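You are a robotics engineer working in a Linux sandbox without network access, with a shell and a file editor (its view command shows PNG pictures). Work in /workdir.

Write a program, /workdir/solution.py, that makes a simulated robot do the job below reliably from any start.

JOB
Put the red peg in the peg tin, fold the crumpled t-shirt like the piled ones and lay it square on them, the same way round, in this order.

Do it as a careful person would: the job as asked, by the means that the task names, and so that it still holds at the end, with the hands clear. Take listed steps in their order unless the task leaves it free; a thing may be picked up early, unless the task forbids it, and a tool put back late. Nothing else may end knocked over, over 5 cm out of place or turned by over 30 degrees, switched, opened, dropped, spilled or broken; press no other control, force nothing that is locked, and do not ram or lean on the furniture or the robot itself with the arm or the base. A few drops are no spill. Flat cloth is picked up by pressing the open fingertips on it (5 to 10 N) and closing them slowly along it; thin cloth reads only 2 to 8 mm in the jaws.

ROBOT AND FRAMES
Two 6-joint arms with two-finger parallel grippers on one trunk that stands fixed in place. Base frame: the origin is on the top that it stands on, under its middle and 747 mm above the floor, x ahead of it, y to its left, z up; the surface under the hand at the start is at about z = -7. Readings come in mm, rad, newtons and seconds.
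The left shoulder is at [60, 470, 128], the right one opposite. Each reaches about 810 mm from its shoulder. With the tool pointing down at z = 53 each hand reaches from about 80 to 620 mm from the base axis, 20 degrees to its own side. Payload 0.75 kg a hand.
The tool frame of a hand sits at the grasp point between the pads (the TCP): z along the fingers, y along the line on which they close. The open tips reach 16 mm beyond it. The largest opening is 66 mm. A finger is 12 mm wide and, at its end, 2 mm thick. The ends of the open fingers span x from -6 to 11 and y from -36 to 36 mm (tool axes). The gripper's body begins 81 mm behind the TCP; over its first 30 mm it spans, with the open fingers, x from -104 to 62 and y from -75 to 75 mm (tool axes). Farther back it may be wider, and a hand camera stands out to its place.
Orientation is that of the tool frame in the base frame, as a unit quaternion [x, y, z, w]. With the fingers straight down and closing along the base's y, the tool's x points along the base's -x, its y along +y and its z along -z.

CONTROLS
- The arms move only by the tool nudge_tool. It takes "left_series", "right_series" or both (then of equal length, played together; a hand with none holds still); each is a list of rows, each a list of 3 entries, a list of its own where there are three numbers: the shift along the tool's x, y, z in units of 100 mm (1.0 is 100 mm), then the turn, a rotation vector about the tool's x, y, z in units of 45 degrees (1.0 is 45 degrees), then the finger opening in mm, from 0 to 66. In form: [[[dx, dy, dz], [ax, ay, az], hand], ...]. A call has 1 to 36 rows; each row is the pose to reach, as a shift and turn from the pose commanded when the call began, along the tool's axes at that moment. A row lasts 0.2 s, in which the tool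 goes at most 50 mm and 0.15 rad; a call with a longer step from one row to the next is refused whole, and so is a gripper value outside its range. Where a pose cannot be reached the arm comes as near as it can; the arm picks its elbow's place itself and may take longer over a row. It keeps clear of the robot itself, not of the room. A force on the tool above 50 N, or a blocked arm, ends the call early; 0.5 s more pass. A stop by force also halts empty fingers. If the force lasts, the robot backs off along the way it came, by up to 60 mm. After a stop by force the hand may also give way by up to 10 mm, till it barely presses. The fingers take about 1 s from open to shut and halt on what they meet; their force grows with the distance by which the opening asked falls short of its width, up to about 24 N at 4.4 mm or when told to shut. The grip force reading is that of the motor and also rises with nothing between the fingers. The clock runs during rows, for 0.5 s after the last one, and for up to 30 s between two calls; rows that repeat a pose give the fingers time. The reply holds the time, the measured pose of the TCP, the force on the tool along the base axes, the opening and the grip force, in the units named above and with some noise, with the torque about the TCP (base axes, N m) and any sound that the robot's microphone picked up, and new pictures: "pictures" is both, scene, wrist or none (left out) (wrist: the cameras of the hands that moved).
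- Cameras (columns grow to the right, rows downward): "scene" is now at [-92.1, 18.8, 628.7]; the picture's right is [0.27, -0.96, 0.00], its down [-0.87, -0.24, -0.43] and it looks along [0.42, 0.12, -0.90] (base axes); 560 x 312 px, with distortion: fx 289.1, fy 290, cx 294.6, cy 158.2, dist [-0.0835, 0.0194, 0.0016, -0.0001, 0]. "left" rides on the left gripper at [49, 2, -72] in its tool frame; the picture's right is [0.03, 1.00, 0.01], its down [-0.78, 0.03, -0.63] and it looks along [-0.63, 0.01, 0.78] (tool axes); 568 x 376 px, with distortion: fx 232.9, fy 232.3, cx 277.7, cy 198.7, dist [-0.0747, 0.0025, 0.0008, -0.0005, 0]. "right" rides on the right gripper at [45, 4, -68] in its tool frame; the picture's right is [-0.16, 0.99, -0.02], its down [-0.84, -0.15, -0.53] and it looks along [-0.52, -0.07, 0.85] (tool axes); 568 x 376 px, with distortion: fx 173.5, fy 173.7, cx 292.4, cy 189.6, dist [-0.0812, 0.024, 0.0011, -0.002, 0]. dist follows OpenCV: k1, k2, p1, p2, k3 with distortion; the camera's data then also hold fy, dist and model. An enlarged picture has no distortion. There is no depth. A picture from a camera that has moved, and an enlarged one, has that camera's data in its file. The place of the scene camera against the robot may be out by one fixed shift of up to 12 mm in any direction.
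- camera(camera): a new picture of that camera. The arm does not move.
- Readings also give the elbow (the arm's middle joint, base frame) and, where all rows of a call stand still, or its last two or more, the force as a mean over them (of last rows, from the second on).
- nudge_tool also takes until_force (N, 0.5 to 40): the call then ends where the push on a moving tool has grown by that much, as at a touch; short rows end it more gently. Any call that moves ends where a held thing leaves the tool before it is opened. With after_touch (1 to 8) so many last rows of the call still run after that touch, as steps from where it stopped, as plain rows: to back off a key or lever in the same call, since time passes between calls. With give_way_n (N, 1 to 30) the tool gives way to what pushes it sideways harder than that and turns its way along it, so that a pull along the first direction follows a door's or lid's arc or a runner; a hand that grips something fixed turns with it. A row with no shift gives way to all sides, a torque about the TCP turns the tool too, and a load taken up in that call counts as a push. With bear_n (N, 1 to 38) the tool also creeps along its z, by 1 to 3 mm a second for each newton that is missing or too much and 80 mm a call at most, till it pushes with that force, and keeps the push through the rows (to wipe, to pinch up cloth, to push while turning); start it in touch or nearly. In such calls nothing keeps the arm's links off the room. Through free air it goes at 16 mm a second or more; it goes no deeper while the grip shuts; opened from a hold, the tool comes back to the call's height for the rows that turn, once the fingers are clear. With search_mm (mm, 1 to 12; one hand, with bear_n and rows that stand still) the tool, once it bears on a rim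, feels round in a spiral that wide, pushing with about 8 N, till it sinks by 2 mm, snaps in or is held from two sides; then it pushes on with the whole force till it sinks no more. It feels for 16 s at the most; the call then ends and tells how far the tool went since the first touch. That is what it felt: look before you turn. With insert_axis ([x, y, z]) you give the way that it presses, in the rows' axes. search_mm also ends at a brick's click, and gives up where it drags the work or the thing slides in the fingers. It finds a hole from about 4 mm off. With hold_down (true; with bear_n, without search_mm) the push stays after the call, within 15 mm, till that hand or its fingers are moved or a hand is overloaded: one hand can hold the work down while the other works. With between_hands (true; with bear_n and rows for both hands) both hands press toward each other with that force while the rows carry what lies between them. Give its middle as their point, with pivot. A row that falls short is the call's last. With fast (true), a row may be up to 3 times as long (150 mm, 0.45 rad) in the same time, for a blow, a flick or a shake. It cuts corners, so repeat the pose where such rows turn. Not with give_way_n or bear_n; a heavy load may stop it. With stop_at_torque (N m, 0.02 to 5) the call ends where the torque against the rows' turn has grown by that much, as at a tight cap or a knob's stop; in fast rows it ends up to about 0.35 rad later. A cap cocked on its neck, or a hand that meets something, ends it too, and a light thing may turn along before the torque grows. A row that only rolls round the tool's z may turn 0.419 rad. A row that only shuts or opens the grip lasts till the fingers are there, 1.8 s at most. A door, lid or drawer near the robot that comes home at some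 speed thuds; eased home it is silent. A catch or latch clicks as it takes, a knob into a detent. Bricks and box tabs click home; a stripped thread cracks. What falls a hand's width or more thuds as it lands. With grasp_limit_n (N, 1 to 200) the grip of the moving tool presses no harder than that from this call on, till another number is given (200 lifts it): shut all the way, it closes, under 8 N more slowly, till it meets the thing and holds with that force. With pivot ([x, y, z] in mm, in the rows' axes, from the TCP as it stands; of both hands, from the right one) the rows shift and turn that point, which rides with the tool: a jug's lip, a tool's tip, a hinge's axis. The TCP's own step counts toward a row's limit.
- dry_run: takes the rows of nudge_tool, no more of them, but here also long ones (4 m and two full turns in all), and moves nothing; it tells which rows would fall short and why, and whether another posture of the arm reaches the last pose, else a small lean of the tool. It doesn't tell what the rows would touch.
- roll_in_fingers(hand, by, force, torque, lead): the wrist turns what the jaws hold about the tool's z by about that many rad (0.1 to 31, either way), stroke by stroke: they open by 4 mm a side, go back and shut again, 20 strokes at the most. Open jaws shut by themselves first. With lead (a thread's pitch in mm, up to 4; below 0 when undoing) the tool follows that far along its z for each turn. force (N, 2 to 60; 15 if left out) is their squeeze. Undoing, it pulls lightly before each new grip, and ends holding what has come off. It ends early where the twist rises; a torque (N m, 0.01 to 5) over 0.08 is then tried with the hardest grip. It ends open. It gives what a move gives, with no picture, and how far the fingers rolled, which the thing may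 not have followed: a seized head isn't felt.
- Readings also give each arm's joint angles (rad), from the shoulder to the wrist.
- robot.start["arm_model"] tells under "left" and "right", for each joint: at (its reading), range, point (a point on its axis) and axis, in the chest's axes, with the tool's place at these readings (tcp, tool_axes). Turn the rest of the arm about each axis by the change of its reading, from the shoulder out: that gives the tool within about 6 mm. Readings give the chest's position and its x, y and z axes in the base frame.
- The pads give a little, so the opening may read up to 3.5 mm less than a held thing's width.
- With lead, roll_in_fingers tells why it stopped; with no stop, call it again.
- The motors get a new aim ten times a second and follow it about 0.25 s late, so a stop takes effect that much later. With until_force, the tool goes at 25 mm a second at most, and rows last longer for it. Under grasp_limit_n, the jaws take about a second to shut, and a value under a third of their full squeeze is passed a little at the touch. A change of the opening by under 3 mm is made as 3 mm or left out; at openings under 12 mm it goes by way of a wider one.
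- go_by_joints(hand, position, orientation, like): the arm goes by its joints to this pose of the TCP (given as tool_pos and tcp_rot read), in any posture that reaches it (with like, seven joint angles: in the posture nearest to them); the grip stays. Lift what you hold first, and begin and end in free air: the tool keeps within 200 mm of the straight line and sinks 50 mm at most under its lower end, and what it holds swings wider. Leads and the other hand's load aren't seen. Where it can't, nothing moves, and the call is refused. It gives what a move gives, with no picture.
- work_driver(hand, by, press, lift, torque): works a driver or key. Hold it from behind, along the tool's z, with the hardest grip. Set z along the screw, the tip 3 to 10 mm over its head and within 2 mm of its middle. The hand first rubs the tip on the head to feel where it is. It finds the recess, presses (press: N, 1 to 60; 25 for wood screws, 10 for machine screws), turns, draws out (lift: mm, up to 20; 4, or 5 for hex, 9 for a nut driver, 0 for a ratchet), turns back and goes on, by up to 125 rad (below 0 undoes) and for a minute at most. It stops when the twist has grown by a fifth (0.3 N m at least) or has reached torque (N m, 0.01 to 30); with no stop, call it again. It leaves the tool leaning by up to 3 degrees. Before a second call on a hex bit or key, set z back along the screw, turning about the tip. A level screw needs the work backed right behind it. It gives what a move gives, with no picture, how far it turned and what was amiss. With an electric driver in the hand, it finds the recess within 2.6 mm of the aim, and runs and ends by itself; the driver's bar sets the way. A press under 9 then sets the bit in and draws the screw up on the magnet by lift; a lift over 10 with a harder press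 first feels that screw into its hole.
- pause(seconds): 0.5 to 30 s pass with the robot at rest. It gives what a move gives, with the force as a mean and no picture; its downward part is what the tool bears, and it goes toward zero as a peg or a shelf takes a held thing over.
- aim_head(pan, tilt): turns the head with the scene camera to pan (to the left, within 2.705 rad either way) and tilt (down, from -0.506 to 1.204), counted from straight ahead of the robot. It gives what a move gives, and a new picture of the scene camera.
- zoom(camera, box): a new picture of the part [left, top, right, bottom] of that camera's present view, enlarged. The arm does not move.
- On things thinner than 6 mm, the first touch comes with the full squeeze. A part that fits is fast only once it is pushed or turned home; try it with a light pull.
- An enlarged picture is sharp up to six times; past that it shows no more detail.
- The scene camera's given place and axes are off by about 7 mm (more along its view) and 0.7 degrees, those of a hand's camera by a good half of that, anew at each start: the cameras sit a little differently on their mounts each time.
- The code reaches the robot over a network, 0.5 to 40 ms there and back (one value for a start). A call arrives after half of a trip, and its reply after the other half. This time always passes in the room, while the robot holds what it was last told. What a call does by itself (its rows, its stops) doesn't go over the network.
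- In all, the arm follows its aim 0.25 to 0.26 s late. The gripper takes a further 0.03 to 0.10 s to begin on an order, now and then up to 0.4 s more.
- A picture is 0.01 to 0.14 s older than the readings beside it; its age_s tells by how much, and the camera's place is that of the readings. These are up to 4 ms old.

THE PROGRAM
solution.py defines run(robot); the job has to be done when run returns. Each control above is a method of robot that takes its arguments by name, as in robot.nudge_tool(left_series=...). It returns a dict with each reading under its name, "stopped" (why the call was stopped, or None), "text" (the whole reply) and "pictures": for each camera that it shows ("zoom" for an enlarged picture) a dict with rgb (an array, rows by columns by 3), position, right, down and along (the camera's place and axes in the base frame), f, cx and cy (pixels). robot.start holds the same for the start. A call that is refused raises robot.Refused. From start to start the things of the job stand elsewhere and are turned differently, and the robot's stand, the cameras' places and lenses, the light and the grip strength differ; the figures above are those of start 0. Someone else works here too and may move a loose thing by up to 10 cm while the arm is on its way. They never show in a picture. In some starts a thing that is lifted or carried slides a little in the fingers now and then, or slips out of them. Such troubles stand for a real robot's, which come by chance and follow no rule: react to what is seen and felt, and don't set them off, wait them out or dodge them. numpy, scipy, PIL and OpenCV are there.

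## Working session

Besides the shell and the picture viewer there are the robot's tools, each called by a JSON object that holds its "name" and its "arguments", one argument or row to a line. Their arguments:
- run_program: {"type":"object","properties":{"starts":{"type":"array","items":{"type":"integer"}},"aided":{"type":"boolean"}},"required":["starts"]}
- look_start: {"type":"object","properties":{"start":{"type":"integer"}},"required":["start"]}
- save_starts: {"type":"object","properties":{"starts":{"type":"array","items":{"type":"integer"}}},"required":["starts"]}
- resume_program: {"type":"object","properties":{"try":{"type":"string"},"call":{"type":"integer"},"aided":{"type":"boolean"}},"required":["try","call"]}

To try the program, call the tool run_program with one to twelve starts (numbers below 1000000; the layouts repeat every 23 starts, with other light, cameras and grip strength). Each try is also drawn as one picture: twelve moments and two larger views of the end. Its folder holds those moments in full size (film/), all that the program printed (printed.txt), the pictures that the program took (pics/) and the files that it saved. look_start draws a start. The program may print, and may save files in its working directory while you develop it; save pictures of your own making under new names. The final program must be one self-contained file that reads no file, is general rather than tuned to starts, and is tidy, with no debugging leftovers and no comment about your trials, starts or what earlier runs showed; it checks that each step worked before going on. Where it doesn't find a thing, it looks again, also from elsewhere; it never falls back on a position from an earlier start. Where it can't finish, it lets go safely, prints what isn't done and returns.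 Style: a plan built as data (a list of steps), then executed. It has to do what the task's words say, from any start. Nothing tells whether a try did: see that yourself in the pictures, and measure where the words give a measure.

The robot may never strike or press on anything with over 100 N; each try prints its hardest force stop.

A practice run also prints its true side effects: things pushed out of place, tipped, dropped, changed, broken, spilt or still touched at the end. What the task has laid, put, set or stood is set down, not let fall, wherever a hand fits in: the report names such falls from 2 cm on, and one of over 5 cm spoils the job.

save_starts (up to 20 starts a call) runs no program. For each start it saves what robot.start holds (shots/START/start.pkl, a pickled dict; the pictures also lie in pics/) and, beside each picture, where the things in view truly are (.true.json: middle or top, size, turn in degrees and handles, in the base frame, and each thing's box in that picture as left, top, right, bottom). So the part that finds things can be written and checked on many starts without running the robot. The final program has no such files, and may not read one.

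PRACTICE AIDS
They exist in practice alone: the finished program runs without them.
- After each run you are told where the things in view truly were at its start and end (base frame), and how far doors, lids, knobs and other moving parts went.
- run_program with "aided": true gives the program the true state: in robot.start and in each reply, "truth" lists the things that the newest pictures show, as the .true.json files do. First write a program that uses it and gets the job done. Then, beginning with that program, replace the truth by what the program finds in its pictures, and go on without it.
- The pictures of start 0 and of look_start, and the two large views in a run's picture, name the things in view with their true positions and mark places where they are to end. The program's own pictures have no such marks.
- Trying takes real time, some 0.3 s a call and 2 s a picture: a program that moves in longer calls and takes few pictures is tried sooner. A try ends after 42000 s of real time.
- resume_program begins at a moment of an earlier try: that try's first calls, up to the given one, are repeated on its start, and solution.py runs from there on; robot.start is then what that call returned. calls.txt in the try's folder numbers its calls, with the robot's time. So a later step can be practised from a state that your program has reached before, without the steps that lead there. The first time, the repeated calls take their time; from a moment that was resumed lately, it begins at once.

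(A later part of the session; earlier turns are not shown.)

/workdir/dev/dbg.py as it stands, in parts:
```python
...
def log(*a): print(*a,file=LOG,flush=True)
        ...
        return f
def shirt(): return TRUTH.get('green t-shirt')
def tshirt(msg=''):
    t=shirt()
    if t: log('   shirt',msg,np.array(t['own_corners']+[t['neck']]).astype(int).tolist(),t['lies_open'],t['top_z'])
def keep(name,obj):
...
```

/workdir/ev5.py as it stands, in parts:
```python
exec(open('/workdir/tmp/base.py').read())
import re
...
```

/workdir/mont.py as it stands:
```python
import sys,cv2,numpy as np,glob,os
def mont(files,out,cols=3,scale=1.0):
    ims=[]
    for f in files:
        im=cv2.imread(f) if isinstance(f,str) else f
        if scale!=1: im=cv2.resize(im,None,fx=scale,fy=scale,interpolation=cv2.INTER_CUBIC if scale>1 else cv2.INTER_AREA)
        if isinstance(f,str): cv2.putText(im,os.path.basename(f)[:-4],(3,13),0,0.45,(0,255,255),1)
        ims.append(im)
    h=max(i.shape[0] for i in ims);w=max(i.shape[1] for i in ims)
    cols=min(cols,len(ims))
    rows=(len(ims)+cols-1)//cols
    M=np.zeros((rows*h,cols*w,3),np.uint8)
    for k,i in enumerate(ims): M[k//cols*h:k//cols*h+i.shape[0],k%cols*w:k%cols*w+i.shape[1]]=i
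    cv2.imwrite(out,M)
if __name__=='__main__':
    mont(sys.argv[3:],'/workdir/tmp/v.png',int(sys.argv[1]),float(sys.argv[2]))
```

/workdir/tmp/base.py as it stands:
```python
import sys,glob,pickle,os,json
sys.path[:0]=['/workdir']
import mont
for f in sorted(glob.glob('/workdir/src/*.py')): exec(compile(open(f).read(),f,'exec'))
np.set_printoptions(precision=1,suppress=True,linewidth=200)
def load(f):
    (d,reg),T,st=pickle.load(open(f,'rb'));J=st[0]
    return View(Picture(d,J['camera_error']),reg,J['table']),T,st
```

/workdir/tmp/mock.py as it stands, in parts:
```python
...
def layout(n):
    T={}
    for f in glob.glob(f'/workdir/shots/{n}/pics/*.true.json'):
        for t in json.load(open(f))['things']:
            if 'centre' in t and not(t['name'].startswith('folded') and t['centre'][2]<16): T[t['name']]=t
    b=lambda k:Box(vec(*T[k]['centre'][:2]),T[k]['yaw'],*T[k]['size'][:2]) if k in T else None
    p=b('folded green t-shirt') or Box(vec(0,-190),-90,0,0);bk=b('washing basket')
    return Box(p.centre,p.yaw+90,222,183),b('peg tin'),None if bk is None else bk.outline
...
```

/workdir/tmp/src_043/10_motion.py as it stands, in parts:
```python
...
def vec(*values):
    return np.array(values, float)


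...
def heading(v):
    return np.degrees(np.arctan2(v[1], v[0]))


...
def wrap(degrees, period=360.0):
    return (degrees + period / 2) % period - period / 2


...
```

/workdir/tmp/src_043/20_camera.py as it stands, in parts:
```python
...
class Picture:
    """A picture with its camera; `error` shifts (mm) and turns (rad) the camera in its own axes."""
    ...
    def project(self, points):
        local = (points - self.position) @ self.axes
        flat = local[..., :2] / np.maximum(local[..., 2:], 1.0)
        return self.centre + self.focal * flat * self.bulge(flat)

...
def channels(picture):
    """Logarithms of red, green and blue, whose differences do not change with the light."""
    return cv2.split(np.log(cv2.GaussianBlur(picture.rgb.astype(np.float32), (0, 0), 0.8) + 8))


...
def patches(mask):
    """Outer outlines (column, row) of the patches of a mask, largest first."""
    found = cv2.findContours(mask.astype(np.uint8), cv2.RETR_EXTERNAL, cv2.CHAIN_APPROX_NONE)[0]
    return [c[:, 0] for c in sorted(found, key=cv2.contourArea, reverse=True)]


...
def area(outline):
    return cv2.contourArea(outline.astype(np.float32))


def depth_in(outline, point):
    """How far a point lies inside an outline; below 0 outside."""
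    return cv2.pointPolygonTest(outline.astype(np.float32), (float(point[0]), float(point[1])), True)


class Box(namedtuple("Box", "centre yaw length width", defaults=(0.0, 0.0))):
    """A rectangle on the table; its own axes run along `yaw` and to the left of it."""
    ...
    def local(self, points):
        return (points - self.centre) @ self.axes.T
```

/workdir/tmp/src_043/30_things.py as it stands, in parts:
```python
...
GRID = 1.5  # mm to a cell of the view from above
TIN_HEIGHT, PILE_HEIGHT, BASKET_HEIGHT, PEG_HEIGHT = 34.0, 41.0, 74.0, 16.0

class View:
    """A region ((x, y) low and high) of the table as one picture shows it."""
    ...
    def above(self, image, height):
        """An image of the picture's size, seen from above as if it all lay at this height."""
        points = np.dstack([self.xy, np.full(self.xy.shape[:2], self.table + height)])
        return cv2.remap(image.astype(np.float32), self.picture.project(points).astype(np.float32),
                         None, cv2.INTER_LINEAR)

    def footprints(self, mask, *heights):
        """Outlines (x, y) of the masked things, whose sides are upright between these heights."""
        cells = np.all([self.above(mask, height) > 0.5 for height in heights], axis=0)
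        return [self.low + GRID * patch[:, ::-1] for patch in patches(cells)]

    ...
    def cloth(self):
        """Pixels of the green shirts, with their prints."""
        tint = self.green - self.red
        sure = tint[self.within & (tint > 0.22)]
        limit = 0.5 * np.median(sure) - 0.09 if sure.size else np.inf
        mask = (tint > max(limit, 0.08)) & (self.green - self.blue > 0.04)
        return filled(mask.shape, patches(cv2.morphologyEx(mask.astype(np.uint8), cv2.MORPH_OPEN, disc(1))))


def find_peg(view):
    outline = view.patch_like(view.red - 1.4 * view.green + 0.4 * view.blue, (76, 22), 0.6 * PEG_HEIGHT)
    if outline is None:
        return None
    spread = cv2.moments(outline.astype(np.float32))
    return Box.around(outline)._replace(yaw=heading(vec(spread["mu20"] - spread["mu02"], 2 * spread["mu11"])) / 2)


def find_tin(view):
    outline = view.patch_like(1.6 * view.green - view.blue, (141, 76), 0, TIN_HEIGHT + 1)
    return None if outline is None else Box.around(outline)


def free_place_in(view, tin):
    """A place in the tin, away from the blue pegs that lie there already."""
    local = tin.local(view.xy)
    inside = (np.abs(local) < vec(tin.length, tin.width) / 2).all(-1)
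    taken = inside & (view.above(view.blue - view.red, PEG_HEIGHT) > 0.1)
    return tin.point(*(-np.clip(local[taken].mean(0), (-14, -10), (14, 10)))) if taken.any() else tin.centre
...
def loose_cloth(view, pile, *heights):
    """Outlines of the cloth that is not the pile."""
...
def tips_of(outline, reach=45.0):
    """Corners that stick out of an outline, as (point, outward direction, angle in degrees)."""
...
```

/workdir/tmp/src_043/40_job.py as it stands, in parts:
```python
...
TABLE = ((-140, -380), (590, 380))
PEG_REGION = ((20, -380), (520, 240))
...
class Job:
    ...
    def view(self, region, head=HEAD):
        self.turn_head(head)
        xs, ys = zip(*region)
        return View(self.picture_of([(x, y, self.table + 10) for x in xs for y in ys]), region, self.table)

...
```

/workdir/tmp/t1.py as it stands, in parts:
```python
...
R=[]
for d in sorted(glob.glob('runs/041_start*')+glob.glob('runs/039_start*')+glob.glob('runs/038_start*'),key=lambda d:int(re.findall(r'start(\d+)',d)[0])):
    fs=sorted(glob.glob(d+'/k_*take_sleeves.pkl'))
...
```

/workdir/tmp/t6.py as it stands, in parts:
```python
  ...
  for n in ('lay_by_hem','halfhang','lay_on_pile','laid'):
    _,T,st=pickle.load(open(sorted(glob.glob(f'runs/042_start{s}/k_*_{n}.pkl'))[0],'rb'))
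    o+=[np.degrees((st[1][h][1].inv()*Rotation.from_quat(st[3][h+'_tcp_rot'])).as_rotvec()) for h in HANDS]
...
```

View /workdir/tmp/v.png

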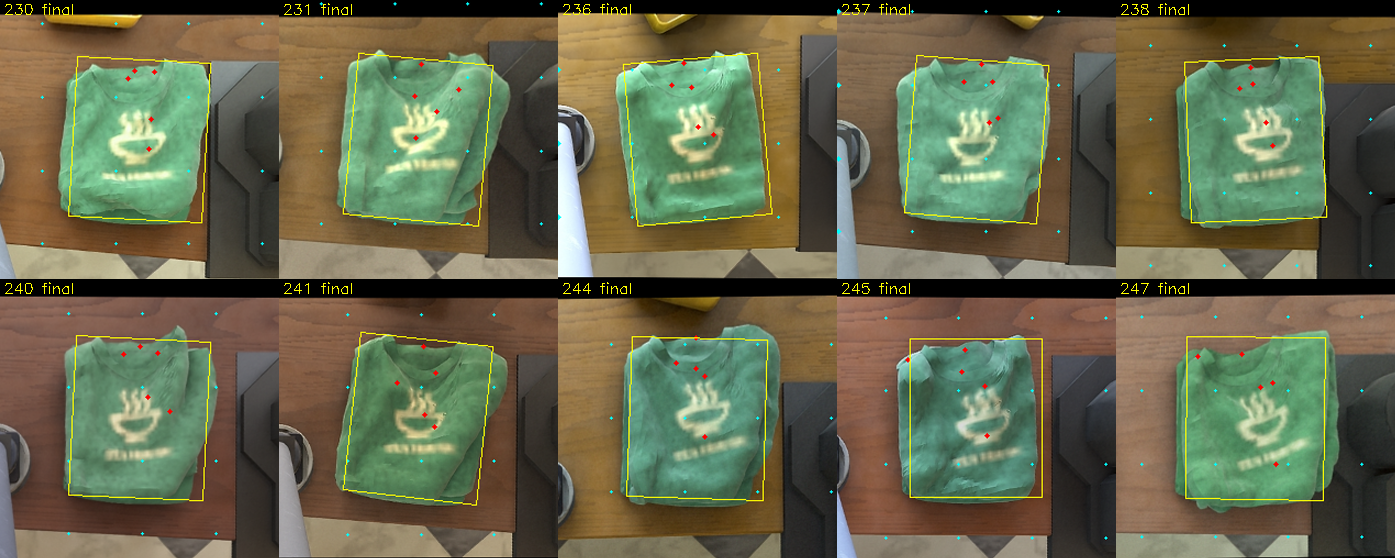

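```bash
cd /workdir && python3 - <<'E'
import re,glob,numpy as np
for d in sorted(glob.glob('runs/043_start*')):
    o=[]
    for h,y,a in re.findall(r'TILT (\w+) (-?\d+) (.*)',open(d+'/log.txt').read()):
        a=np.array(eval(a));ts=np.arange(-7,7,.1);r=[a[:,1]-34*np.abs(np.radians(a[:,0]-t)) for t in ts];k=np.argmin([x.std() for x in r]);o.append(f'{h[0]}{y}: {ts[k]:.1f} z{r[k].mean():.1f} ({r[k].std():.1f})')
    print(d[-3:],*o,sep=' | ')
E
tail -12 runs/043_start246/log.txt | cut -c1-200; ls runs/043_start246/pics | tail -12; grep -v "^#.*\(hover\|tilts\|park\)" runs/043_start233/log.txt | tail -16 | cut -c1-260
```

```text
230 | r22: -0.1 z3.3 (0.5) | r80: 0.9 z4.3 (0.3) | l63: -1.5 z2.2 (1.9) | l-80: 0.3 z0.9 (0.1)
231 | r22: 0.2 z3.7 (0.0) | r80: 0.1 z1.9 (0.1) | l63: -0.1 z1.9 (0.2) | l-80: -0.3 z0.6 (0.2)
233 | r22: 1.4 z1.8 (0.1) | r80: 1.0 z1.4 (0.2) | l63: 1.2 z-0.5 (0.0) | l-80: -0.1 z1.1 (0.1)
236 | r22: 0.4 z4.4 (0.3) | r80: 0.8 z5.4 (0.3) | l63: 0.7 z0.1 (0.0) | l-80: 0.3 z1.2 (0.0)
237 | r22: -0.0 z3.6 (0.5) | r80: -0.0 z0.4 (0.3) | l63: 0.7 z-0.6 (0.1) | l-80: 0.2 z1.1 (0.0)
238 | r22: 0.4 z4.7 (0.1) | r80: -0.3 z1.7 (0.2) | l63: 1.2 z1.0 (0.2) | l-80: -0.1 z1.8 (0.1)
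240 | r22: 0.4 z5.6 (0.2) | r80: 0.1 z3.4 (0.0) | l63: 0.4 z-0.0 (0.0) | l-80: 0.3 z1.0 (0.1)
241 | r22: 2.2 z3.1 (0.2) | r80: 1.3 z4.5 (0.4) | l63: -1.1 z-1.5 (0.3) | l-80: 1.3 z1.8 (0.3)
244 | r22: -1.5 z5.0 (0.6) | r80: -1.7 z-0.7 (0.4) | l63: 1.0 z1.7 (0.3) | l-80: -0.5 z0.6 (0.2)
245 | r22: 0.7 z2.4 (0.0) | r80: 1.0 z2.3 (0.3) | l63: 0.8 z1.9 (0.1) | l-80: -0.6 z1.7 (0.1)
246
247 | r22: -0.3 z2.3 (0.4) | r80: -0.5 z-2.0 (0.5) | l63: 0.3 z3.8 (0.2) | l-80: -1.1 z1.0 (0.4)
#26 t=36.2 calibrate>bear l[501 199  -2] o0.0 F[ 2 -3  8] 
#27 t=39.1 calibrate>park l[305 440 191] o0.0 F[ 6 -2  3] 
== calibrate: resume at call 28 t=40.1 real=39
#32 t=41.6 seek>park l[304 440 191] o0.0 F[4 0 2] r[ 296 -439  186] o0.0 F[-7  0 -4] 
#34 t=42.8 seek>park l[304 440 191] o0.0 F[ 4 -1  2] r[ 296 -439  186] o0.0 F[-6  0 -4] 
#37 t=47.0 stow_peg r[ 269 -168  147] o46.4 F[-5 -6 -3] 
#40 t=49.8 stow_peg>hover r[ 272 -162   40] o46.4 F[1 2 4] 
#41 t=50.5 stow_peg>hover r[ 273 -161   21] o46.4 F[0 2 4] 
#42 t=52.1 stow_peg>lower r[ 275 -158    2] o46.4 F[ 0 -1  8] 
#43 t=53.4 stow_peg>grip r[ 277 -158    4] o2.1 F[-2 -3 12] 
TROUBLE stow_peg the right hand has no hold
== trouble: resume at call 44 t=54.4 real=56
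036_zoom.json
036_zoom.png
039_zoom.json
039_zoom.png
041_scene.json
041_scene.png
042_zoom.json
042_zoom.png
044_scene.json
044_scene.png
045_zoom.json
045_zoom.png
   shirt take_sleeves [[189, 197, -7], [150, 251, -7], [125, 285, -3], [244, 135, -7], [160, 316, -6]] 0.24 65.0
#113 t=181.0 pinch>bear l[194 121  -2] o40.0 F[ 2 -1  7] 
   tilt [np.float64(0.3)]
#114 t=182.7 pinch>grip l[193 122  -3] o7.6 F[0 2 7] 
#115 t=183.9 take_sleeves>pinch l[190 129  13] o7.0 F[ 0  0 -6] 
   bite 0 {'left': 7.0}
#116 t=188.7 carry>guide l[495 110 330] o4.8 F[ 0 -1  4] 
   shirt take_sleeves [[541, 78, 198], [449, 39, 41], [446, 95, -7], [538, 52, 182], [531, 144, 89]] 0.13 349.0
tips [Tip(point=array([437.2,  98.3]), outward=array([-0.6, -0.8]), angle=np.float64(81.78851974133272)), Tip(point=array([436., 147.]), outward=array([-0.9,  0.4]), angle=np.float64(119.37969791094963))] [458.2 137.9]
#120 t=195.2 pinch>bear r[463 140   7] o39.5 F[2 0 9] 
   tilt [np.float64(-0.2)]
#121 t=196.6 pinch>grip r[462 139   5] o0.0 F[ -8 -12   7] 
#122 t=197.7 take_sleeves>pinch r[460 135   8] o0.0 F[-1 -2  0] 
   bite 0 {'right': 0.0}
TROUBLE take_sleeves the right hand has no hold
== trouble: resume at call 123 t=198.7 real=510
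```

```bash
cd /workdir && python3 - <<'E'
import cv2,glob,sys
from mont import mont
fs=sorted(glob.glob('runs/043_start246/pics/*.png'))[-4:]+sorted(glob.glob('runs/043_start233/top_*'))+sorted(glob.glob('runs/043_start233/film/*.png'))[-3:]
ims=[cv2.imread(f) for f in fs];ims=[cv2.resize(i,None,fx=min(440/i.shape[1],300/i.shape[0]),fy=min(440/i.shape[1],300/i.shape[0]),interpolation=cv2.INTER_AREA) for i in ims]
mont(ims,'tmp/v.png',3)
E
```

```text
(no output)
```

View /workdir/tmp/v.png

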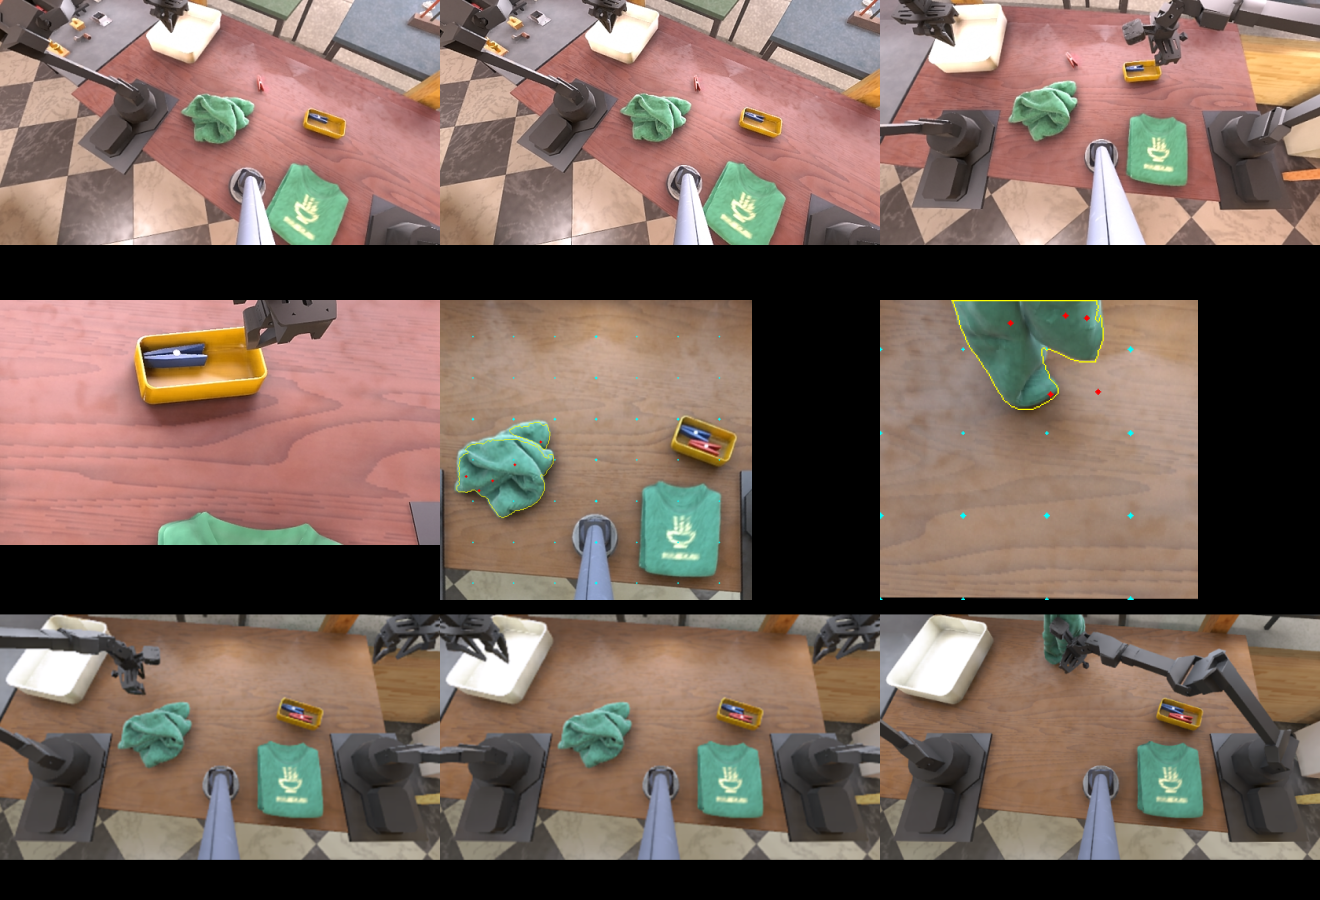

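{"name": "save_starts", "arguments": {
  "starts": [300,301,302,303,304,305,306,307,308,309,310,311,312,313,314,315,316,317,318,319]
}}

```text
shots/300: start.pkl, pics/000_scene.true.json, pics/000_right.true.json, pics/000_left.true.json
shots/301: start.pkl, pics/000_scene.true.json, pics/000_right.true.json, pics/000_left.true.json
shots/302: start.pkl, pics/000_scene.true.json, pics/000_right.true.json, pics/000_left.true.json
shots/303: start.pkl, pics/000_scene.true.json, pics/000_right.true.json, pics/000_left.true.json
shots/304: start.pkl, pics/000_scene.true.json, pics/000_right.true.json, pics/000_left.true.json
shots/305: start.pkl, pics/000_scene.true.json, pics/000_right.true.json, pics/000_left.true.json
shots/306: start.pkl, pics/000_scene.true.json, pics/000_right.true.json, pics/000_left.true.json
shots/307: start.pkl, pics/000_scene.true.json, pics/000_right.true.json, pics/000_left.true.json
shots/308: start.pkl, pics/000_scene.true.json, pics/000_right.true.json, pics/000_left.true.json
shots/309: start.pkl, pics/000_scene.true.json, pics/000_right.true.json, pics/000_left.true.json
shots/310: start.pkl, pics/000_scene.true.json, pics/000_right.true.json, pics/000_left.true.json
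shots/311: start.pkl, pics/000_scene.true.json, pics/000_right.true.json, pics/000_left.true.json
shots/312: start.pkl, pics/000_scene.true.json, pics/000_right.true.json, pics/000_left.true.json
shots/313: start.pkl, pics/000_scene.true.json, pics/000_right.true.json, pics/000_left.true.json
shots/314: start.pkl, pics/000_scene.true.json, pics/000_right.true.json, pics/000_left.true.json
shots/315: start.pkl, pics/000_scene.true.json, pics/000_right.true.json, pics/000_left.true.json
shots/316: start.pkl, pics/000_scene.true.json, pics/000_right.true.json, pics/000_left.true.json
shots/317: start.pkl, pics/000_scene.true.json, pics/000_right.true.json, pics/000_left.true.json
shots/318: start.pkl, pics/000_scene.true.json, pics/000_right.true.json, pics/000_left.true.json
shots/319: start.pkl, pics/000_scene.true.json, pics/000_right.true.json, pics/000_left.true.json
```

```bash
cd /workdir; cat > tmp/t7.py <<'E'
exec(open('/workdir/tmp/base.py').read())
ims=[]
for f in sorted(glob.glob('runs/0*/k_01_take_sleeves.pkl')):
    v,T,st=load(f)
    if not f.startswith(('runs/043','runs/042','runs/039')): continue
    heap=loose_cloth(v,Box(*st[0]['pile'][1]),8)[0];m=heap.mean(0);s=vec(*T['green t-shirt']['own_corners'][3][:2])
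    ts=sorted(tips_of(heap),key=lambda t:-np.linalg.norm(t.point-m))
    print(f[5:17],int(area(heap)),*[f"{'*' if np.linalg.norm(t.point-s)<55 else ''}d{np.linalg.norm(t.point-m):.0f}a{t.angle:.0f}h{heading(t.point-m):.0f}" for t in ts[:4]])
    if '043' in f:
        im=v.above(v.picture.rgb[:,:,::-1],8).astype('uint8');px=lambda q:np.round((np.asarray(q)[...,:2]-v.low)/GRID).astype('int32')[...,::-1]
        cv2.polylines(im,[px(heap)],True,(0,255,255),1)
        for t in ts: cv2.circle(im,px(t.point).tolist(),3,(255,0,255),1)
        cv2.circle(im,px(s).tolist(),2,(0,0,255),-1)
        ims.append(cv2.getRectSubPix(im,(220,220),px(m).astype(float).tolist())[::-1,::-1].copy());cv2.putText(ims[-1],f[14:17],(3,14),0,0.5,(0,255,255),1)
mont.mont(ims,'tmp/v.png',6)
E
python3 tmp/t7.py
```

```text
039_start0/k 35407 *d142a96h-67 d136a89h88 d117a107h144 d111a121h-106
039_start1/k 34094 *d140a91h-66 d131a93h87 d117a109h144 d106a119h-109
039_start12/ 34423 *d140a99h-55 d131a83h102 d119a105h157 d110a120h-93
039_start13/ 35068 *d139a98h-30 d133a78h127 d122a105h-180 d107a118h-71
039_start17/ 35581 *d142a99h-62 d130a94h95 d119a106h150 d111a119h-103
039_start18/ 35282 *d140a101h-61 d129a91h99 d120a107h153 d109a124h-100
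039_start19/ 34792 *d139a94h-35 d136a81h120 d119a110h176 d108a118h-73
039_start2/k 35667 *d140a100h-30 d134a75h129 d123a103h-177 d109a118h-71
039_start5/k 34594 *d141a95h-66 d132a90h90 d118a108h149 d111a114h-104
039_start8/k 34983 *d140a100h-51 d128a87h107 d121a104h163 d111a119h-92
039_start9/k 34986 *d138a99h-35 d134a75h124 d123a101h179 d108a121h-73
042_start0/k 35493 *d142a95h-68 d132a94h90 d118a109h144 d110a121h-107
042_start1/k 34187 *d140a92h-67 d131a93h87 d116a106h143 d111a116h-105
042_start12/ 34282 *d140a95h-55 d131a83h102 d118a107h157 d109a113h-93
042_start13/ 35103 *d139a99h-31 d136a77h125 d123a105h-178 d107a122h-72
042_start16/ 36225 *d142a99h-47 d135a76h112 d123a105h169 d117a127h69
042_start17/ 35546 *d142a100h-63 d129a95h95 d118a107h151 d112a118h-103
042_start18/ 35366 *d141a100h-59 d130a90h98 d120a108h154 d111a119h-98
042_start2/k 35420 *d139a101h-29 d136a77h127 d121a105h-177 d108a120h-69
042_start4/k 36156 *d141a100h-25 d136a75h134 d122a105h-172 d110a121h-62
042_start5/k 34530 *d141a96h-67 d131a90h90 d115a108h145 d110a118h-105
042_start6/k 36022 *d142a97h-19 d136a76h136 d122a105h-168 d112a130h89
042_start9/k 35075 *d139a100h-33 d133a75h124 d123a101h179 d108a123h-72
043_start230 34953 *d141a96h-66 d133a90h90 d118a107h144 d109a122h-108
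043_start231 35016 *d142a94h-66 d131a94h88 d116a107h142 d110a122h-106
043_start233 30605 *d126a74h-72 d122a81h109 d111a130h53 d108a104h177
043_start236 35366 *d141a96h-21 d136a73h137 d121a107h-170 d112a127h90
043_start237 35116 *d139a99h-28 d134a81h129 d123a105h-176 d112a130h84
043_start238 35903 *d141a103h-51 d133a85h107 d124a101h164 d110a120h-91
043_start240 34455 *d141a93h-67 d128a95h88 d115a109h141 d110a116h-107
043_start241 34593 *d138a95h-40 d134a78h117 d120a107h170 d111a128h70
043_start244 35794 *d141a103h-65 d131a88h95 d121a103h150 d112a119h-103
043_start245 35128 *d136a101h-52 d136a85h106 d124a103h162 d109a95h-91
043_start247 35456 *d141a100h-61 d130a96h95 d120a107h152 d109a122h-104
```

View /workdir/tmp/v.png

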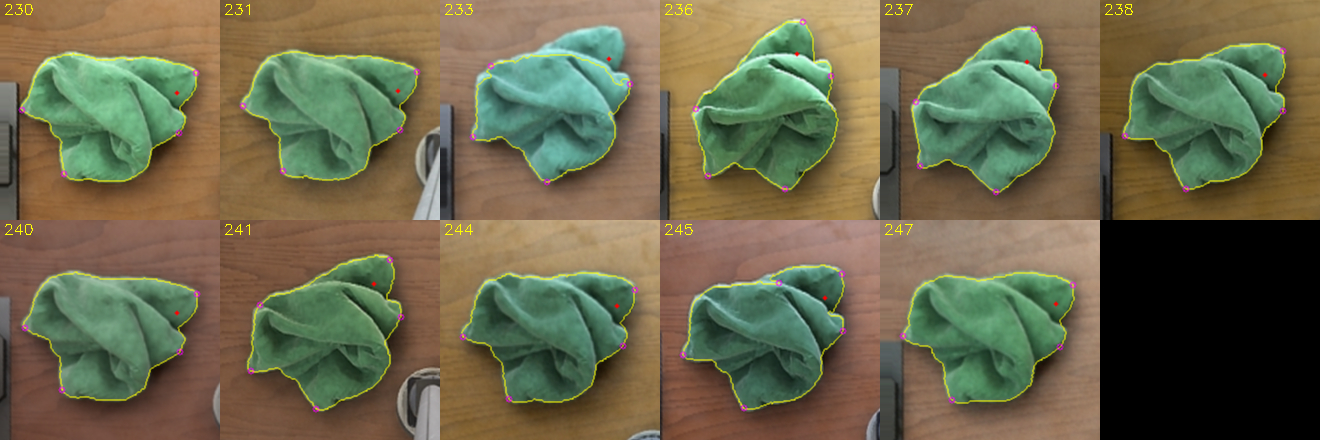

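{"name": "save_starts", "arguments": {
  "starts": [320,321,322,323,324,325,326,327,328,329,330,331,332,333,334,335,336,337,233,246]
}}

```text
shots/320: start.pkl, pics/000_scene.true.json, pics/000_right.true.json, pics/000_left.true.json
shots/321: start.pkl, pics/000_scene.true.json, pics/000_right.true.json, pics/000_left.true.json
shots/322: start.pkl, pics/000_scene.true.json, pics/000_right.true.json, pics/000_left.true.json
shots/323: start.pkl, pics/000_scene.true.json, pics/000_right.true.json, pics/000_left.true.json
shots/324: start.pkl, pics/000_scene.true.json, pics/000_right.true.json, pics/000_left.true.json
shots/325: start.pkl, pics/000_scene.true.json, pics/000_right.true.json, pics/000_left.true.json
shots/326: start.pkl, pics/000_scene.true.json, pics/000_right.true.json, pics/000_left.true.json
shots/327: start.pkl, pics/000_scene.true.json, pics/000_right.true.json, pics/000_left.true.json
shots/328: start.pkl, pics/000_scene.true.json, pics/000_right.true.json, pics/000_left.true.json
shots/329: start.pkl, pics/000_scene.true.json, pics/000_right.true.json, pics/000_left.true.json
shots/330: start.pkl, pics/000_scene.true.json, pics/000_right.true.json, pics/000_left.true.json
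shots/331: start.pkl, pics/000_scene.true.json, pics/000_right.true.json, pics/000_left.true.json
shots/332: start.pkl, pics/000_scene.true.json, pics/000_right.true.json, pics/000_left.true.json
shots/333: start.pkl, pics/000_scene.true.json, pics/000_right.true.json, pics/000_left.true.json
shots/334: start.pkl, pics/000_scene.true.json, pics/000_right.true.json, pics/000_left.true.json
shots/335: start.pkl, pics/000_scene.true.json, pics/000_right.true.json, pics/000_left.true.json
shots/336: start.pkl, pics/000_scene.true.json, pics/000_right.true.json, pics/000_left.true.json
shots/337: start.pkl, pics/000_scene.true.json, pics/000_right.true.json, pics/000_left.true.json
shots/233: start.pkl, pics/000_scene.true.json, pics/000_right.true.json, pics/000_left.true.json
shots/246: start.pkl, pics/000_scene.true.json, pics/000_right.true.json, pics/000_left.true.json
```

{"name": "save_starts", "arguments": {
  "starts": [340,341,342,343,344,345,346,347,348,349,350,351,352,353,354,355,356,357,358,359]
}}

```text
shots/340: start.pkl, pics/000_scene.true.json, pics/000_right.true.json, pics/000_left.true.json
shots/341: start.pkl, pics/000_scene.true.json, pics/000_right.true.json, pics/000_left.true.json
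shots/342: start.pkl, pics/000_scene.true.json, pics/000_right.true.json, pics/000_left.true.json
shots/343: start.pkl, pics/000_scene.true.json, pics/000_right.true.json, pics/000_left.true.json
shots/344: start.pkl, pics/000_scene.true.json, pics/000_right.true.json, pics/000_left.true.json
shots/345: start.pkl, pics/000_scene.true.json, pics/000_right.true.json, pics/000_left.true.json
shots/346: start.pkl, pics/000_scene.true.json, pics/000_right.true.json, pics/000_left.true.json
shots/347: start.pkl, pics/000_scene.true.json, pics/000_right.true.json, pics/000_left.true.json
shots/348: start.pkl, pics/000_scene.true.json, pics/000_right.true.json, pics/000_left.true.json
shots/349: start.pkl, pics/000_scene.true.json, pics/000_right.true.json, pics/000_left.true.json
shots/350: start.pkl, pics/000_scene.true.json, pics/000_right.true.json, pics/000_left.true.json
shots/351: start.pkl, pics/000_scene.true.json, pics/000_right.true.json, pics/000_left.true.json
shots/352: start.pkl, pics/000_scene.true.json, pics/000_right.true.json, pics/000_left.true.json
shots/353: start.pkl, pics/000_scene.true.json, pics/000_right.true.json, pics/000_left.true.json
shots/354: start.pkl, pics/000_scene.true.json, pics/000_right.true.json, pics/000_left.true.json
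shots/355: start.pkl, pics/000_scene.true.json, pics/000_right.true.json, pics/000_left.true.json
shots/356: start.pkl, pics/000_scene.true.json, pics/000_right.true.json, pics/000_left.true.json
shots/357: start.pkl, pics/000_scene.true.json, pics/000_right.true.json, pics/000_left.true.json
shots/358: start.pkl, pics/000_scene.true.json, pics/000_right.true.json, pics/000_left.true.json
shots/359: start.pkl, pics/000_scene.true.json, pics/000_right.true.json, pics/000_left.true.json
```

{"name": "save_starts", "arguments": {
  "starts": [360,361,362,363,364,365,366,367,368,369,370,371,372,373,374,375,376,377,378,379]
}}

```text
shots/360: start.pkl, pics/000_scene.true.json, pics/000_right.true.json, pics/000_left.true.json
shots/361: start.pkl, pics/000_scene.true.json, pics/000_right.true.json, pics/000_left.true.json
shots/362: start.pkl, pics/000_scene.true.json, pics/000_right.true.json, pics/000_left.true.json
shots/363: start.pkl, pics/000_scene.true.json, pics/000_right.true.json, pics/000_left.true.json
shots/364: start.pkl, pics/000_scene.true.json, pics/000_right.true.json, pics/000_left.true.json
shots/365: start.pkl, pics/000_scene.true.json, pics/000_right.true.json, pics/000_left.true.json
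shots/366: start.pkl, pics/000_scene.true.json, pics/000_right.true.json, pics/000_left.true.json
shots/367: start.pkl, pics/000_scene.true.json, pics/000_right.true.json, pics/000_left.true.json
shots/368: start.pkl, pics/000_scene.true.json, pics/000_right.true.json, pics/000_left.true.json
shots/369: start.pkl, pics/000_scene.true.json, pics/000_right.true.json, pics/000_left.true.json
shots/370: start.pkl, pics/000_scene.true.json, pics/000_right.true.json, pics/000_left.true.json
shots/371: start.pkl, pics/000_scene.true.json, pics/000_right.true.json, pics/000_left.true.json
shots/372: start.pkl, pics/000_scene.true.json, pics/000_right.true.json, pics/000_left.true.json
shots/373: start.pkl, pics/000_scene.true.json, pics/000_right.true.json, pics/000_left.true.json
shots/374: start.pkl, pics/000_scene.true.json, pics/000_right.true.json, pics/000_left.true.json
shots/375: start.pkl, pics/000_scene.true.json, pics/000_right.true.json, pics/000_left.true.json
shots/376: start.pkl, pics/000_scene.true.json, pics/000_right.true.json, pics/000_left.true.json
shots/377: start.pkl, pics/000_scene.true.json, pics/000_right.true.json, pics/000_left.true.json
shots/378: start.pkl, pics/000_scene.true.json, pics/000_right.true.json, pics/000_left.true.json
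shots/379: start.pkl, pics/000_scene.true.json, pics/000_right.true.json, pics/000_left.true.json
```

{"name": "save_starts", "arguments": {
  "starts": [380,381,382,383,384,385,386,387,388,389,390,391,392,393,394,395,396,397,398,399]
}}

```text
shots/380: start.pkl, pics/000_scene.true.json, pics/000_right.true.json, pics/000_left.true.json
shots/381: start.pkl, pics/000_scene.true.json, pics/000_right.true.json, pics/000_left.true.json
shots/382: start.pkl, pics/000_scene.true.json, pics/000_right.true.json, pics/000_left.true.json
shots/383: start.pkl, pics/000_scene.true.json, pics/000_right.true.json, pics/000_left.true.json
shots/384: start.pkl, pics/000_scene.true.json, pics/000_right.true.json, pics/000_left.true.json
shots/385: start.pkl, pics/000_scene.true.json, pics/000_right.true.json, pics/000_left.true.json
shots/386: start.pkl, pics/000_scene.true.json, pics/000_right.true.json, pics/000_left.true.json
shots/387: start.pkl, pics/000_scene.true.json, pics/000_right.true.json, pics/000_left.true.json
shots/388: start.pkl, pics/000_scene.true.json, pics/000_right.true.json, pics/000_left.true.json
shots/389: start.pkl, pics/000_scene.true.json, pics/000_right.true.json, pics/000_left.true.json
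shots/390: start.pkl, pics/000_scene.true.json, pics/000_right.true.json, pics/000_left.true.json
shots/391: start.pkl, pics/000_scene.true.json, pics/000_right.true.json, pics/000_left.true.json
shots/392: start.pkl, pics/000_scene.true.json, pics/000_right.true.json, pics/000_left.true.json
shots/393: start.pkl, pics/000_scene.true.json, pics/000_right.true.json, pics/000_left.true.json
shots/394: start.pkl, pics/000_scene.true.json, pics/000_right.true.json, pics/000_left.true.json
shots/395: start.pkl, pics/000_scene.true.json, pics/000_right.true.json, pics/000_left.true.json
shots/396: start.pkl, pics/000_scene.true.json, pics/000_right.true.json, pics/000_left.true.json
shots/397: start.pkl, pics/000_scene.true.json, pics/000_right.true.json, pics/000_left.true.json
shots/398: start.pkl, pics/000_scene.true.json, pics/000_right.true.json, pics/000_left.true.json
shots/399: start.pkl, pics/000_scene.true.json, pics/000_right.true.json, pics/000_left.true.json
```

```bash
cd /workdir && cat > tmp/sh.py <<'E'
exec(open('/workdir/tmp/base.py').read())
SH=sorted(int(d.split('/')[-1]) for d in glob.glob('/workdir/shots/*'))
def shot(n):
    d=pickle.load(open(f'/workdir/shots/{n}/start.pkl','rb'))['pictures']['scene'];T={}
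    for t in json.load(open(f'/workdir/shots/{n}/pics/000_scene.true.json'))['things']:
        if 'centre' in t and not(t['name'].startswith('folded') and t['centre'][2]<16): T[t['name']]=t
    return d,T
E
cat > tmp/t8.py <<'E'
exec(open('/workdir/tmp/sh.py').read())
d,T=shot(300);print(T['red peg'])
im=np.full((800,1000,3),255,'uint8');ims=[]
P=lambda c:(int(400+c[0]*300),int(300-c[1]*250))
for a in np.arange(-2,2.1,.5): cv2.line(im,P((a,-3)),P((a,3)),(220,)*3,1+(a==0));cv2.line(im,P((-3,a)),P((3,a)),(220,)*3,1+(a==0))
for n in SH:
    d,T=shot(n);p=Picture(d);r,g,b=channels(p);C=np.dstack([r-g,b-g]);v=View(p,((150,-350),(560,350)),-5)
    tab=np.median(C[v.within],0)
    def box(k):
        x=[u for q,u in T[k].items() if 'box' in q][0];return np.s_[max(int(x[1]),0):int(x[3])+1,max(int(x[0]),0):int(x[2])+1]
    cv2.circle(im,P(tab),3,(30,70,120),-1)
    c=C[box('green t-shirt')].reshape(-1,2);c=np.median(c[c[:,0]<-0.15],0);cv2.circle(im,P(c),3,(0,160,0),-1)
    q=p.project(vec(120,400,0)).astype(int);gr=np.median(C[q[1]-3:q[1]+4,q[0]-3:q[0]+4].reshape(-1,2),0);cv2.circle(im,P(gr),3,(90,90,90),-1)
    for k,col in (('red peg',(0,0,255)),('peg tin',(0,200,255))):
        if k not in T: continue
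        c=C[box(k)].reshape(-1,2);s=(c[:,0]+.4*c[:,1]) if 'red' in k else -c[:,1];c=np.median(c[s>np.percentile(s,88)],0);cv2.circle(im,P(c),3,col,-1)
        if 'red' in k:
            cv2.line(im,P(c),P(tab),(200,200,255),1);q=p.project(vec(*T[k]['centre']))
            x=cv2.resize(cv2.getRectSubPix(d['rgb'][:,:,::-1].copy(),(50,50),tuple(q.tolist())),None,fx=2,fy=2);cv2.putText(x,str(n),(2,10),0,.4,(255,255,255));ims.append(((c-tab)@(1,.4),x))
ims.sort(key=lambda x:x[0]);print(np.array([x[0] for x in ims])*100)
cv2.imwrite('tmp/v.png',np.vstack([im[150:750],np.hstack([x[1] for x in ims[:10]]),np.hstack([x[1] for x in ims[10:20]])]))
E
python3 tmp/t8.py
```

```text
{'name': 'red peg', 'centre': [273.0, 63.0, 6.0], 'size': [69.0, 18.0, 16.0], 'yaw': -23.0, 'tilt': 0, 'foot_top_z': [-2.0, 14.0], 'box': [253, 107, 269, 132]}
[ 20.1  23.4  24.   24.5  24.6  24.9  24.9  27.5  29.1  29.5  30.3  31.4  32.9  33.3  33.7  34.4  35.   35.2  35.6  36.2  37.1  37.4  38.1  38.1  38.3  38.7  38.7  39.3  40.1  40.1  40.3  40.4  41.2
  41.5  42.4  42.7  42.7  43.1  43.4  43.4  43.4  43.5  44.1  45.   45.1  45.4  46.5  47.1  47.4  48.6  49.6  49.7  49.7  49.8  49.8  50.8  51.   51.4  51.7  51.9  52.   52.3  52.5  52.5  52.7  52.8
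  53.3  53.5  54.1  55.4  55.4  55.4  55.6  56.2  56.9  57.9  58.1  58.4  58.5  58.8  58.8  59.   59.2  59.4  59.6  59.9  60.4  61.2  61.5  62.1  62.3  62.3  63.4  63.6  64.   64.   64.   64.3  64.3
  65.   65.1  65.3  65.8  65.9  66.3  66.9  68.4  69.   69.1  69.1  70.   70.2  70.3  71.   71.1  72.3  72.9  73.3  73.7  75.7  76.4  77.8  80.4  80.8  82.3  82.5  83.1  83.7  86.1  86.2  86.3  86.9
  90.1  90.6  94.   94.   95.1 100.6 103.4 112.9]
```

View /workdir/tmp/v.png

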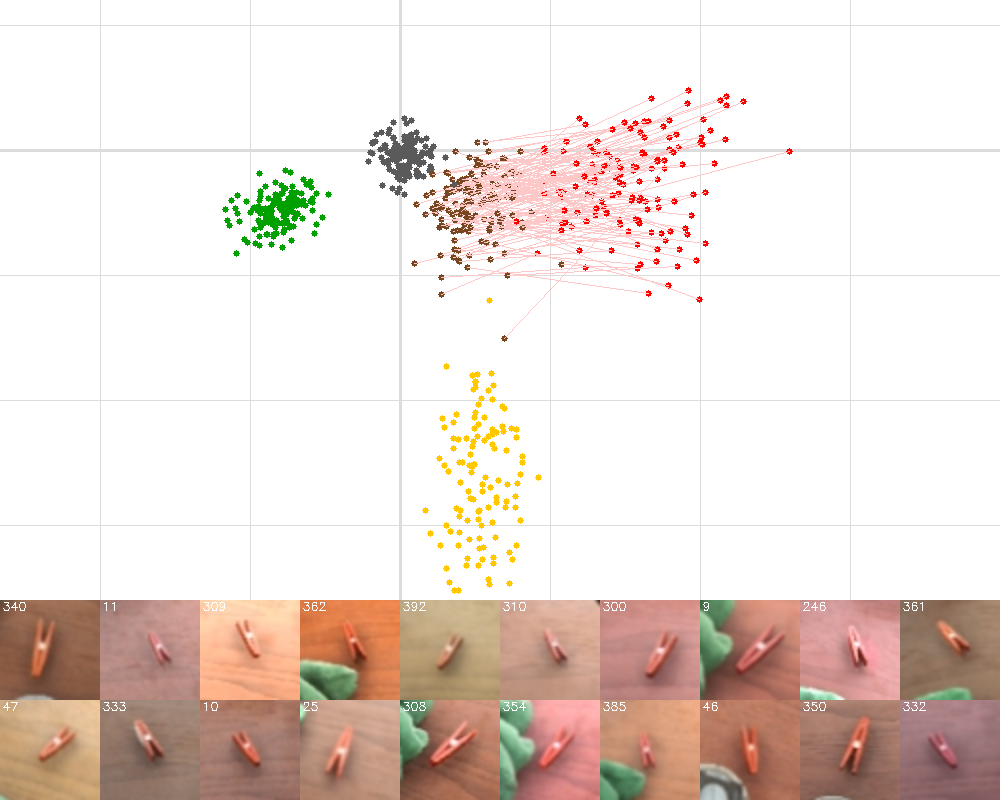

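```bash
cd /workdir && python3 - <<'E'
s=open('src/30_things.py').read()
a=s.index("def find_peg");b=s.index("def find_tin")
s=s[:a]+'''def find_peg(view):
    """The peg-sized bar that is reddest against its surroundings, or None."""
    red, green, blue = (c - np.median(c[view.within]) for c in (view.red, view.green, view.blue))
    redness = red - green + 0.25 * (blue - green) + 0.4 * np.clip(red, -0.4, 0.25)
    redness = view.above(np.clip(redness, 0, 0.6), 0.6 * PEG_HEIGHT)
    cells = np.dstack(np.mgrid[-36:37, -36:37]) * GRID
    best, peg = 0.08, None
    for yaw in range(0, 180, 5):
        beyond = (np.abs(Box(0, yaw).local(cells)) - vec(*PEG_SIZE) / 2).max(-1)
        inner, ring = np.clip(0.5 - beyond / 4, 0, 1), (beyond > 3) & (beyond < 13)
        _, fit, _, (column, row) = cv2.minMaxLoc(cv2.filter2D(redness, -1, inner / inner.sum() - 1.3 * ring / ring.sum()))
        if fit > best:
            best, peg = fit, Box(view.xy[row, column], yaw, *PEG_SIZE)
    find_peg.best = best  # DEV
    return peg


'''+s[b:]
s=s.replace("TIN_HEIGHT, PILE_HEIGHT","PEG_SIZE = (70.0, 20.0)\nTIN_HEIGHT, PILE_HEIGHT",1)
s=s.replace('''        tint = self.green - self.red
        sure = tint[self.within & (tint > 0.22)]
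        limit = 0.5 * np.median(sure) - 0.09 if sure.size else np.inf
        mask = (tint > max(limit, 0.08)) & (self.green - self.blue > 0.04)
''','''        over_red, over_both = self.green - self.red, 2 * self.green - self.red - self.blue
        mask = self.within & (over_red > 0.2) & (over_both > 0.25)
        if mask.any():
            mask = ((over_red > max(0.5 * np.median(over_red[mask]) - 0.09, 0.06))
                    & (over_both > 0.6 * np.median(over_both[mask]) - 0.14) & (self.green > self.blue - 0.12))
''')
open('src/30_things.py','w').write(s)
E
cat > tmp/t9.py <<'E'
exec(open('/workdir/tmp/sh.py').read())
import time
R=[];ims=[]
for n in SH:
    d,T=shot(n);p=Picture(d);v=View(p,PEG_REGION,-5)
    if 'red peg' in T:
        t=time.time();g=find_peg(v);b=find_peg.best;dt=time.time()-t;c=vec(*T['red peg']['centre'][:2]);x=T['red peg']['box']
        for ch in (v.red,v.green,v.blue): ch[x[1]-3:x[3]+4,x[0]-3:x[2]+4]=np.median(ch[v.within])
        f=find_peg(v);R.append((n,b*100,find_peg.best*100,np.linalg.norm(g.centre-c) if g else 999,wrap(g.yaw-T['red peg']['yaw'],180) if g else 99))
    v=View(p,TABLE,-5);c=vec(*T['green t-shirt']['centre'][:2]);os_=v.footprints(v.cloth(),8);h=[o for o in os_ if depth_in(o,c)>0]
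    A=area(h[0]) if h else 0;pc=vec(*T['folded green t-shirt']['centre'][:2]) if 'folded green t-shirt' in T else vec(0,-200)
    other=sum(area(o) for o in os_ if depth_in(o,c)<0 and np.linalg.norm(o.mean(0)-pc)>130);tin=find_tin(View(p,PEG_REGION,-5))
    te='peg tin' in T and (not tin or np.linalg.norm(tin.centre-T['peg tin']['centre'][:2])>45)
    if not 30000<A<40000 or other>500 or te:
        im=d['rgb'][:,:,::-1].copy();cv2.polylines(im,patches(v.cloth()),True,(255,0,255));cv2.putText(im,f'{n} {A:.0f} {other:.0f} {te}',(2,20),0,.7,(255,255,0),2);ims.append(cv2.resize(im,(280,156),interpolation=cv2.INTER_AREA))
R=np.array(R);print(dt);print(R[np.argsort(R[:,1]/R[:,2])][:10]);print(R[np.argsort(-abs(R[:,4]))][:5]);print(R[np.argsort(-R[:,3])][:3]);print(len(ims));mont.mont(ims[:40],'tmp/v.png',5)
E
python3 tmp/t9.py
```

```text
0.3035242557525635
[[309.    8.    8.  999.   99. ]
 [310.    8.    8.  999.   99. ]
 [246.    8.    8.  999.   99. ]
 [367.   12.9  11.8  15.9   3. ]
 [301.   17.   15.2  12.6  -3. ]
 [ 11.    9.9   8.   15.7  -7. ]
 [336.   11.9   9.5  17.5  -4. ]
 [362.   10.3   8.   18.1   0. ]
 [333.   10.6   8.   18.1  -7. ]
 [392.   13.2   8.    2.2   3. ]]
[[309.    8.    8.  999.   99. ]
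 [310.    8.    8.  999.   99. ]
 [246.    8.    8.  999.   99. ]
 [ 11.    9.9   8.   15.7  -7. ]
 [333.   10.6   8.   18.1  -7. ]]
[[309.   8.   8. 999.  99.]
 [310.   8.   8. 999.  99.]
 [246.   8.   8. 999.  99.]]
0Traceback (most recent call last):
  File "/workdir/tmp/t9.py", line 16, in <module>
    R=np.array(R);print(dt);print(R[np.argsort(R[:,1]/R[:,2])][:10]);print(R[np.argsort(-abs(R[:,4]))][:5]);print(R[np.argsort(-R[:,3])][:3]);print(len(ims));mont.mont(ims[:40],'tmp/v.png',5)
                                                                                                                                                              ~~~~~~~~~^^^^^^^^^^^^^^^^^^^^^^^^
  File "/workdir/mont.py", line 9, in mont
    h=max(i.shape[0] for i in ims);w=max(i.shape[1] for i in ims)
ValueError: max() iterable argument is empty
```

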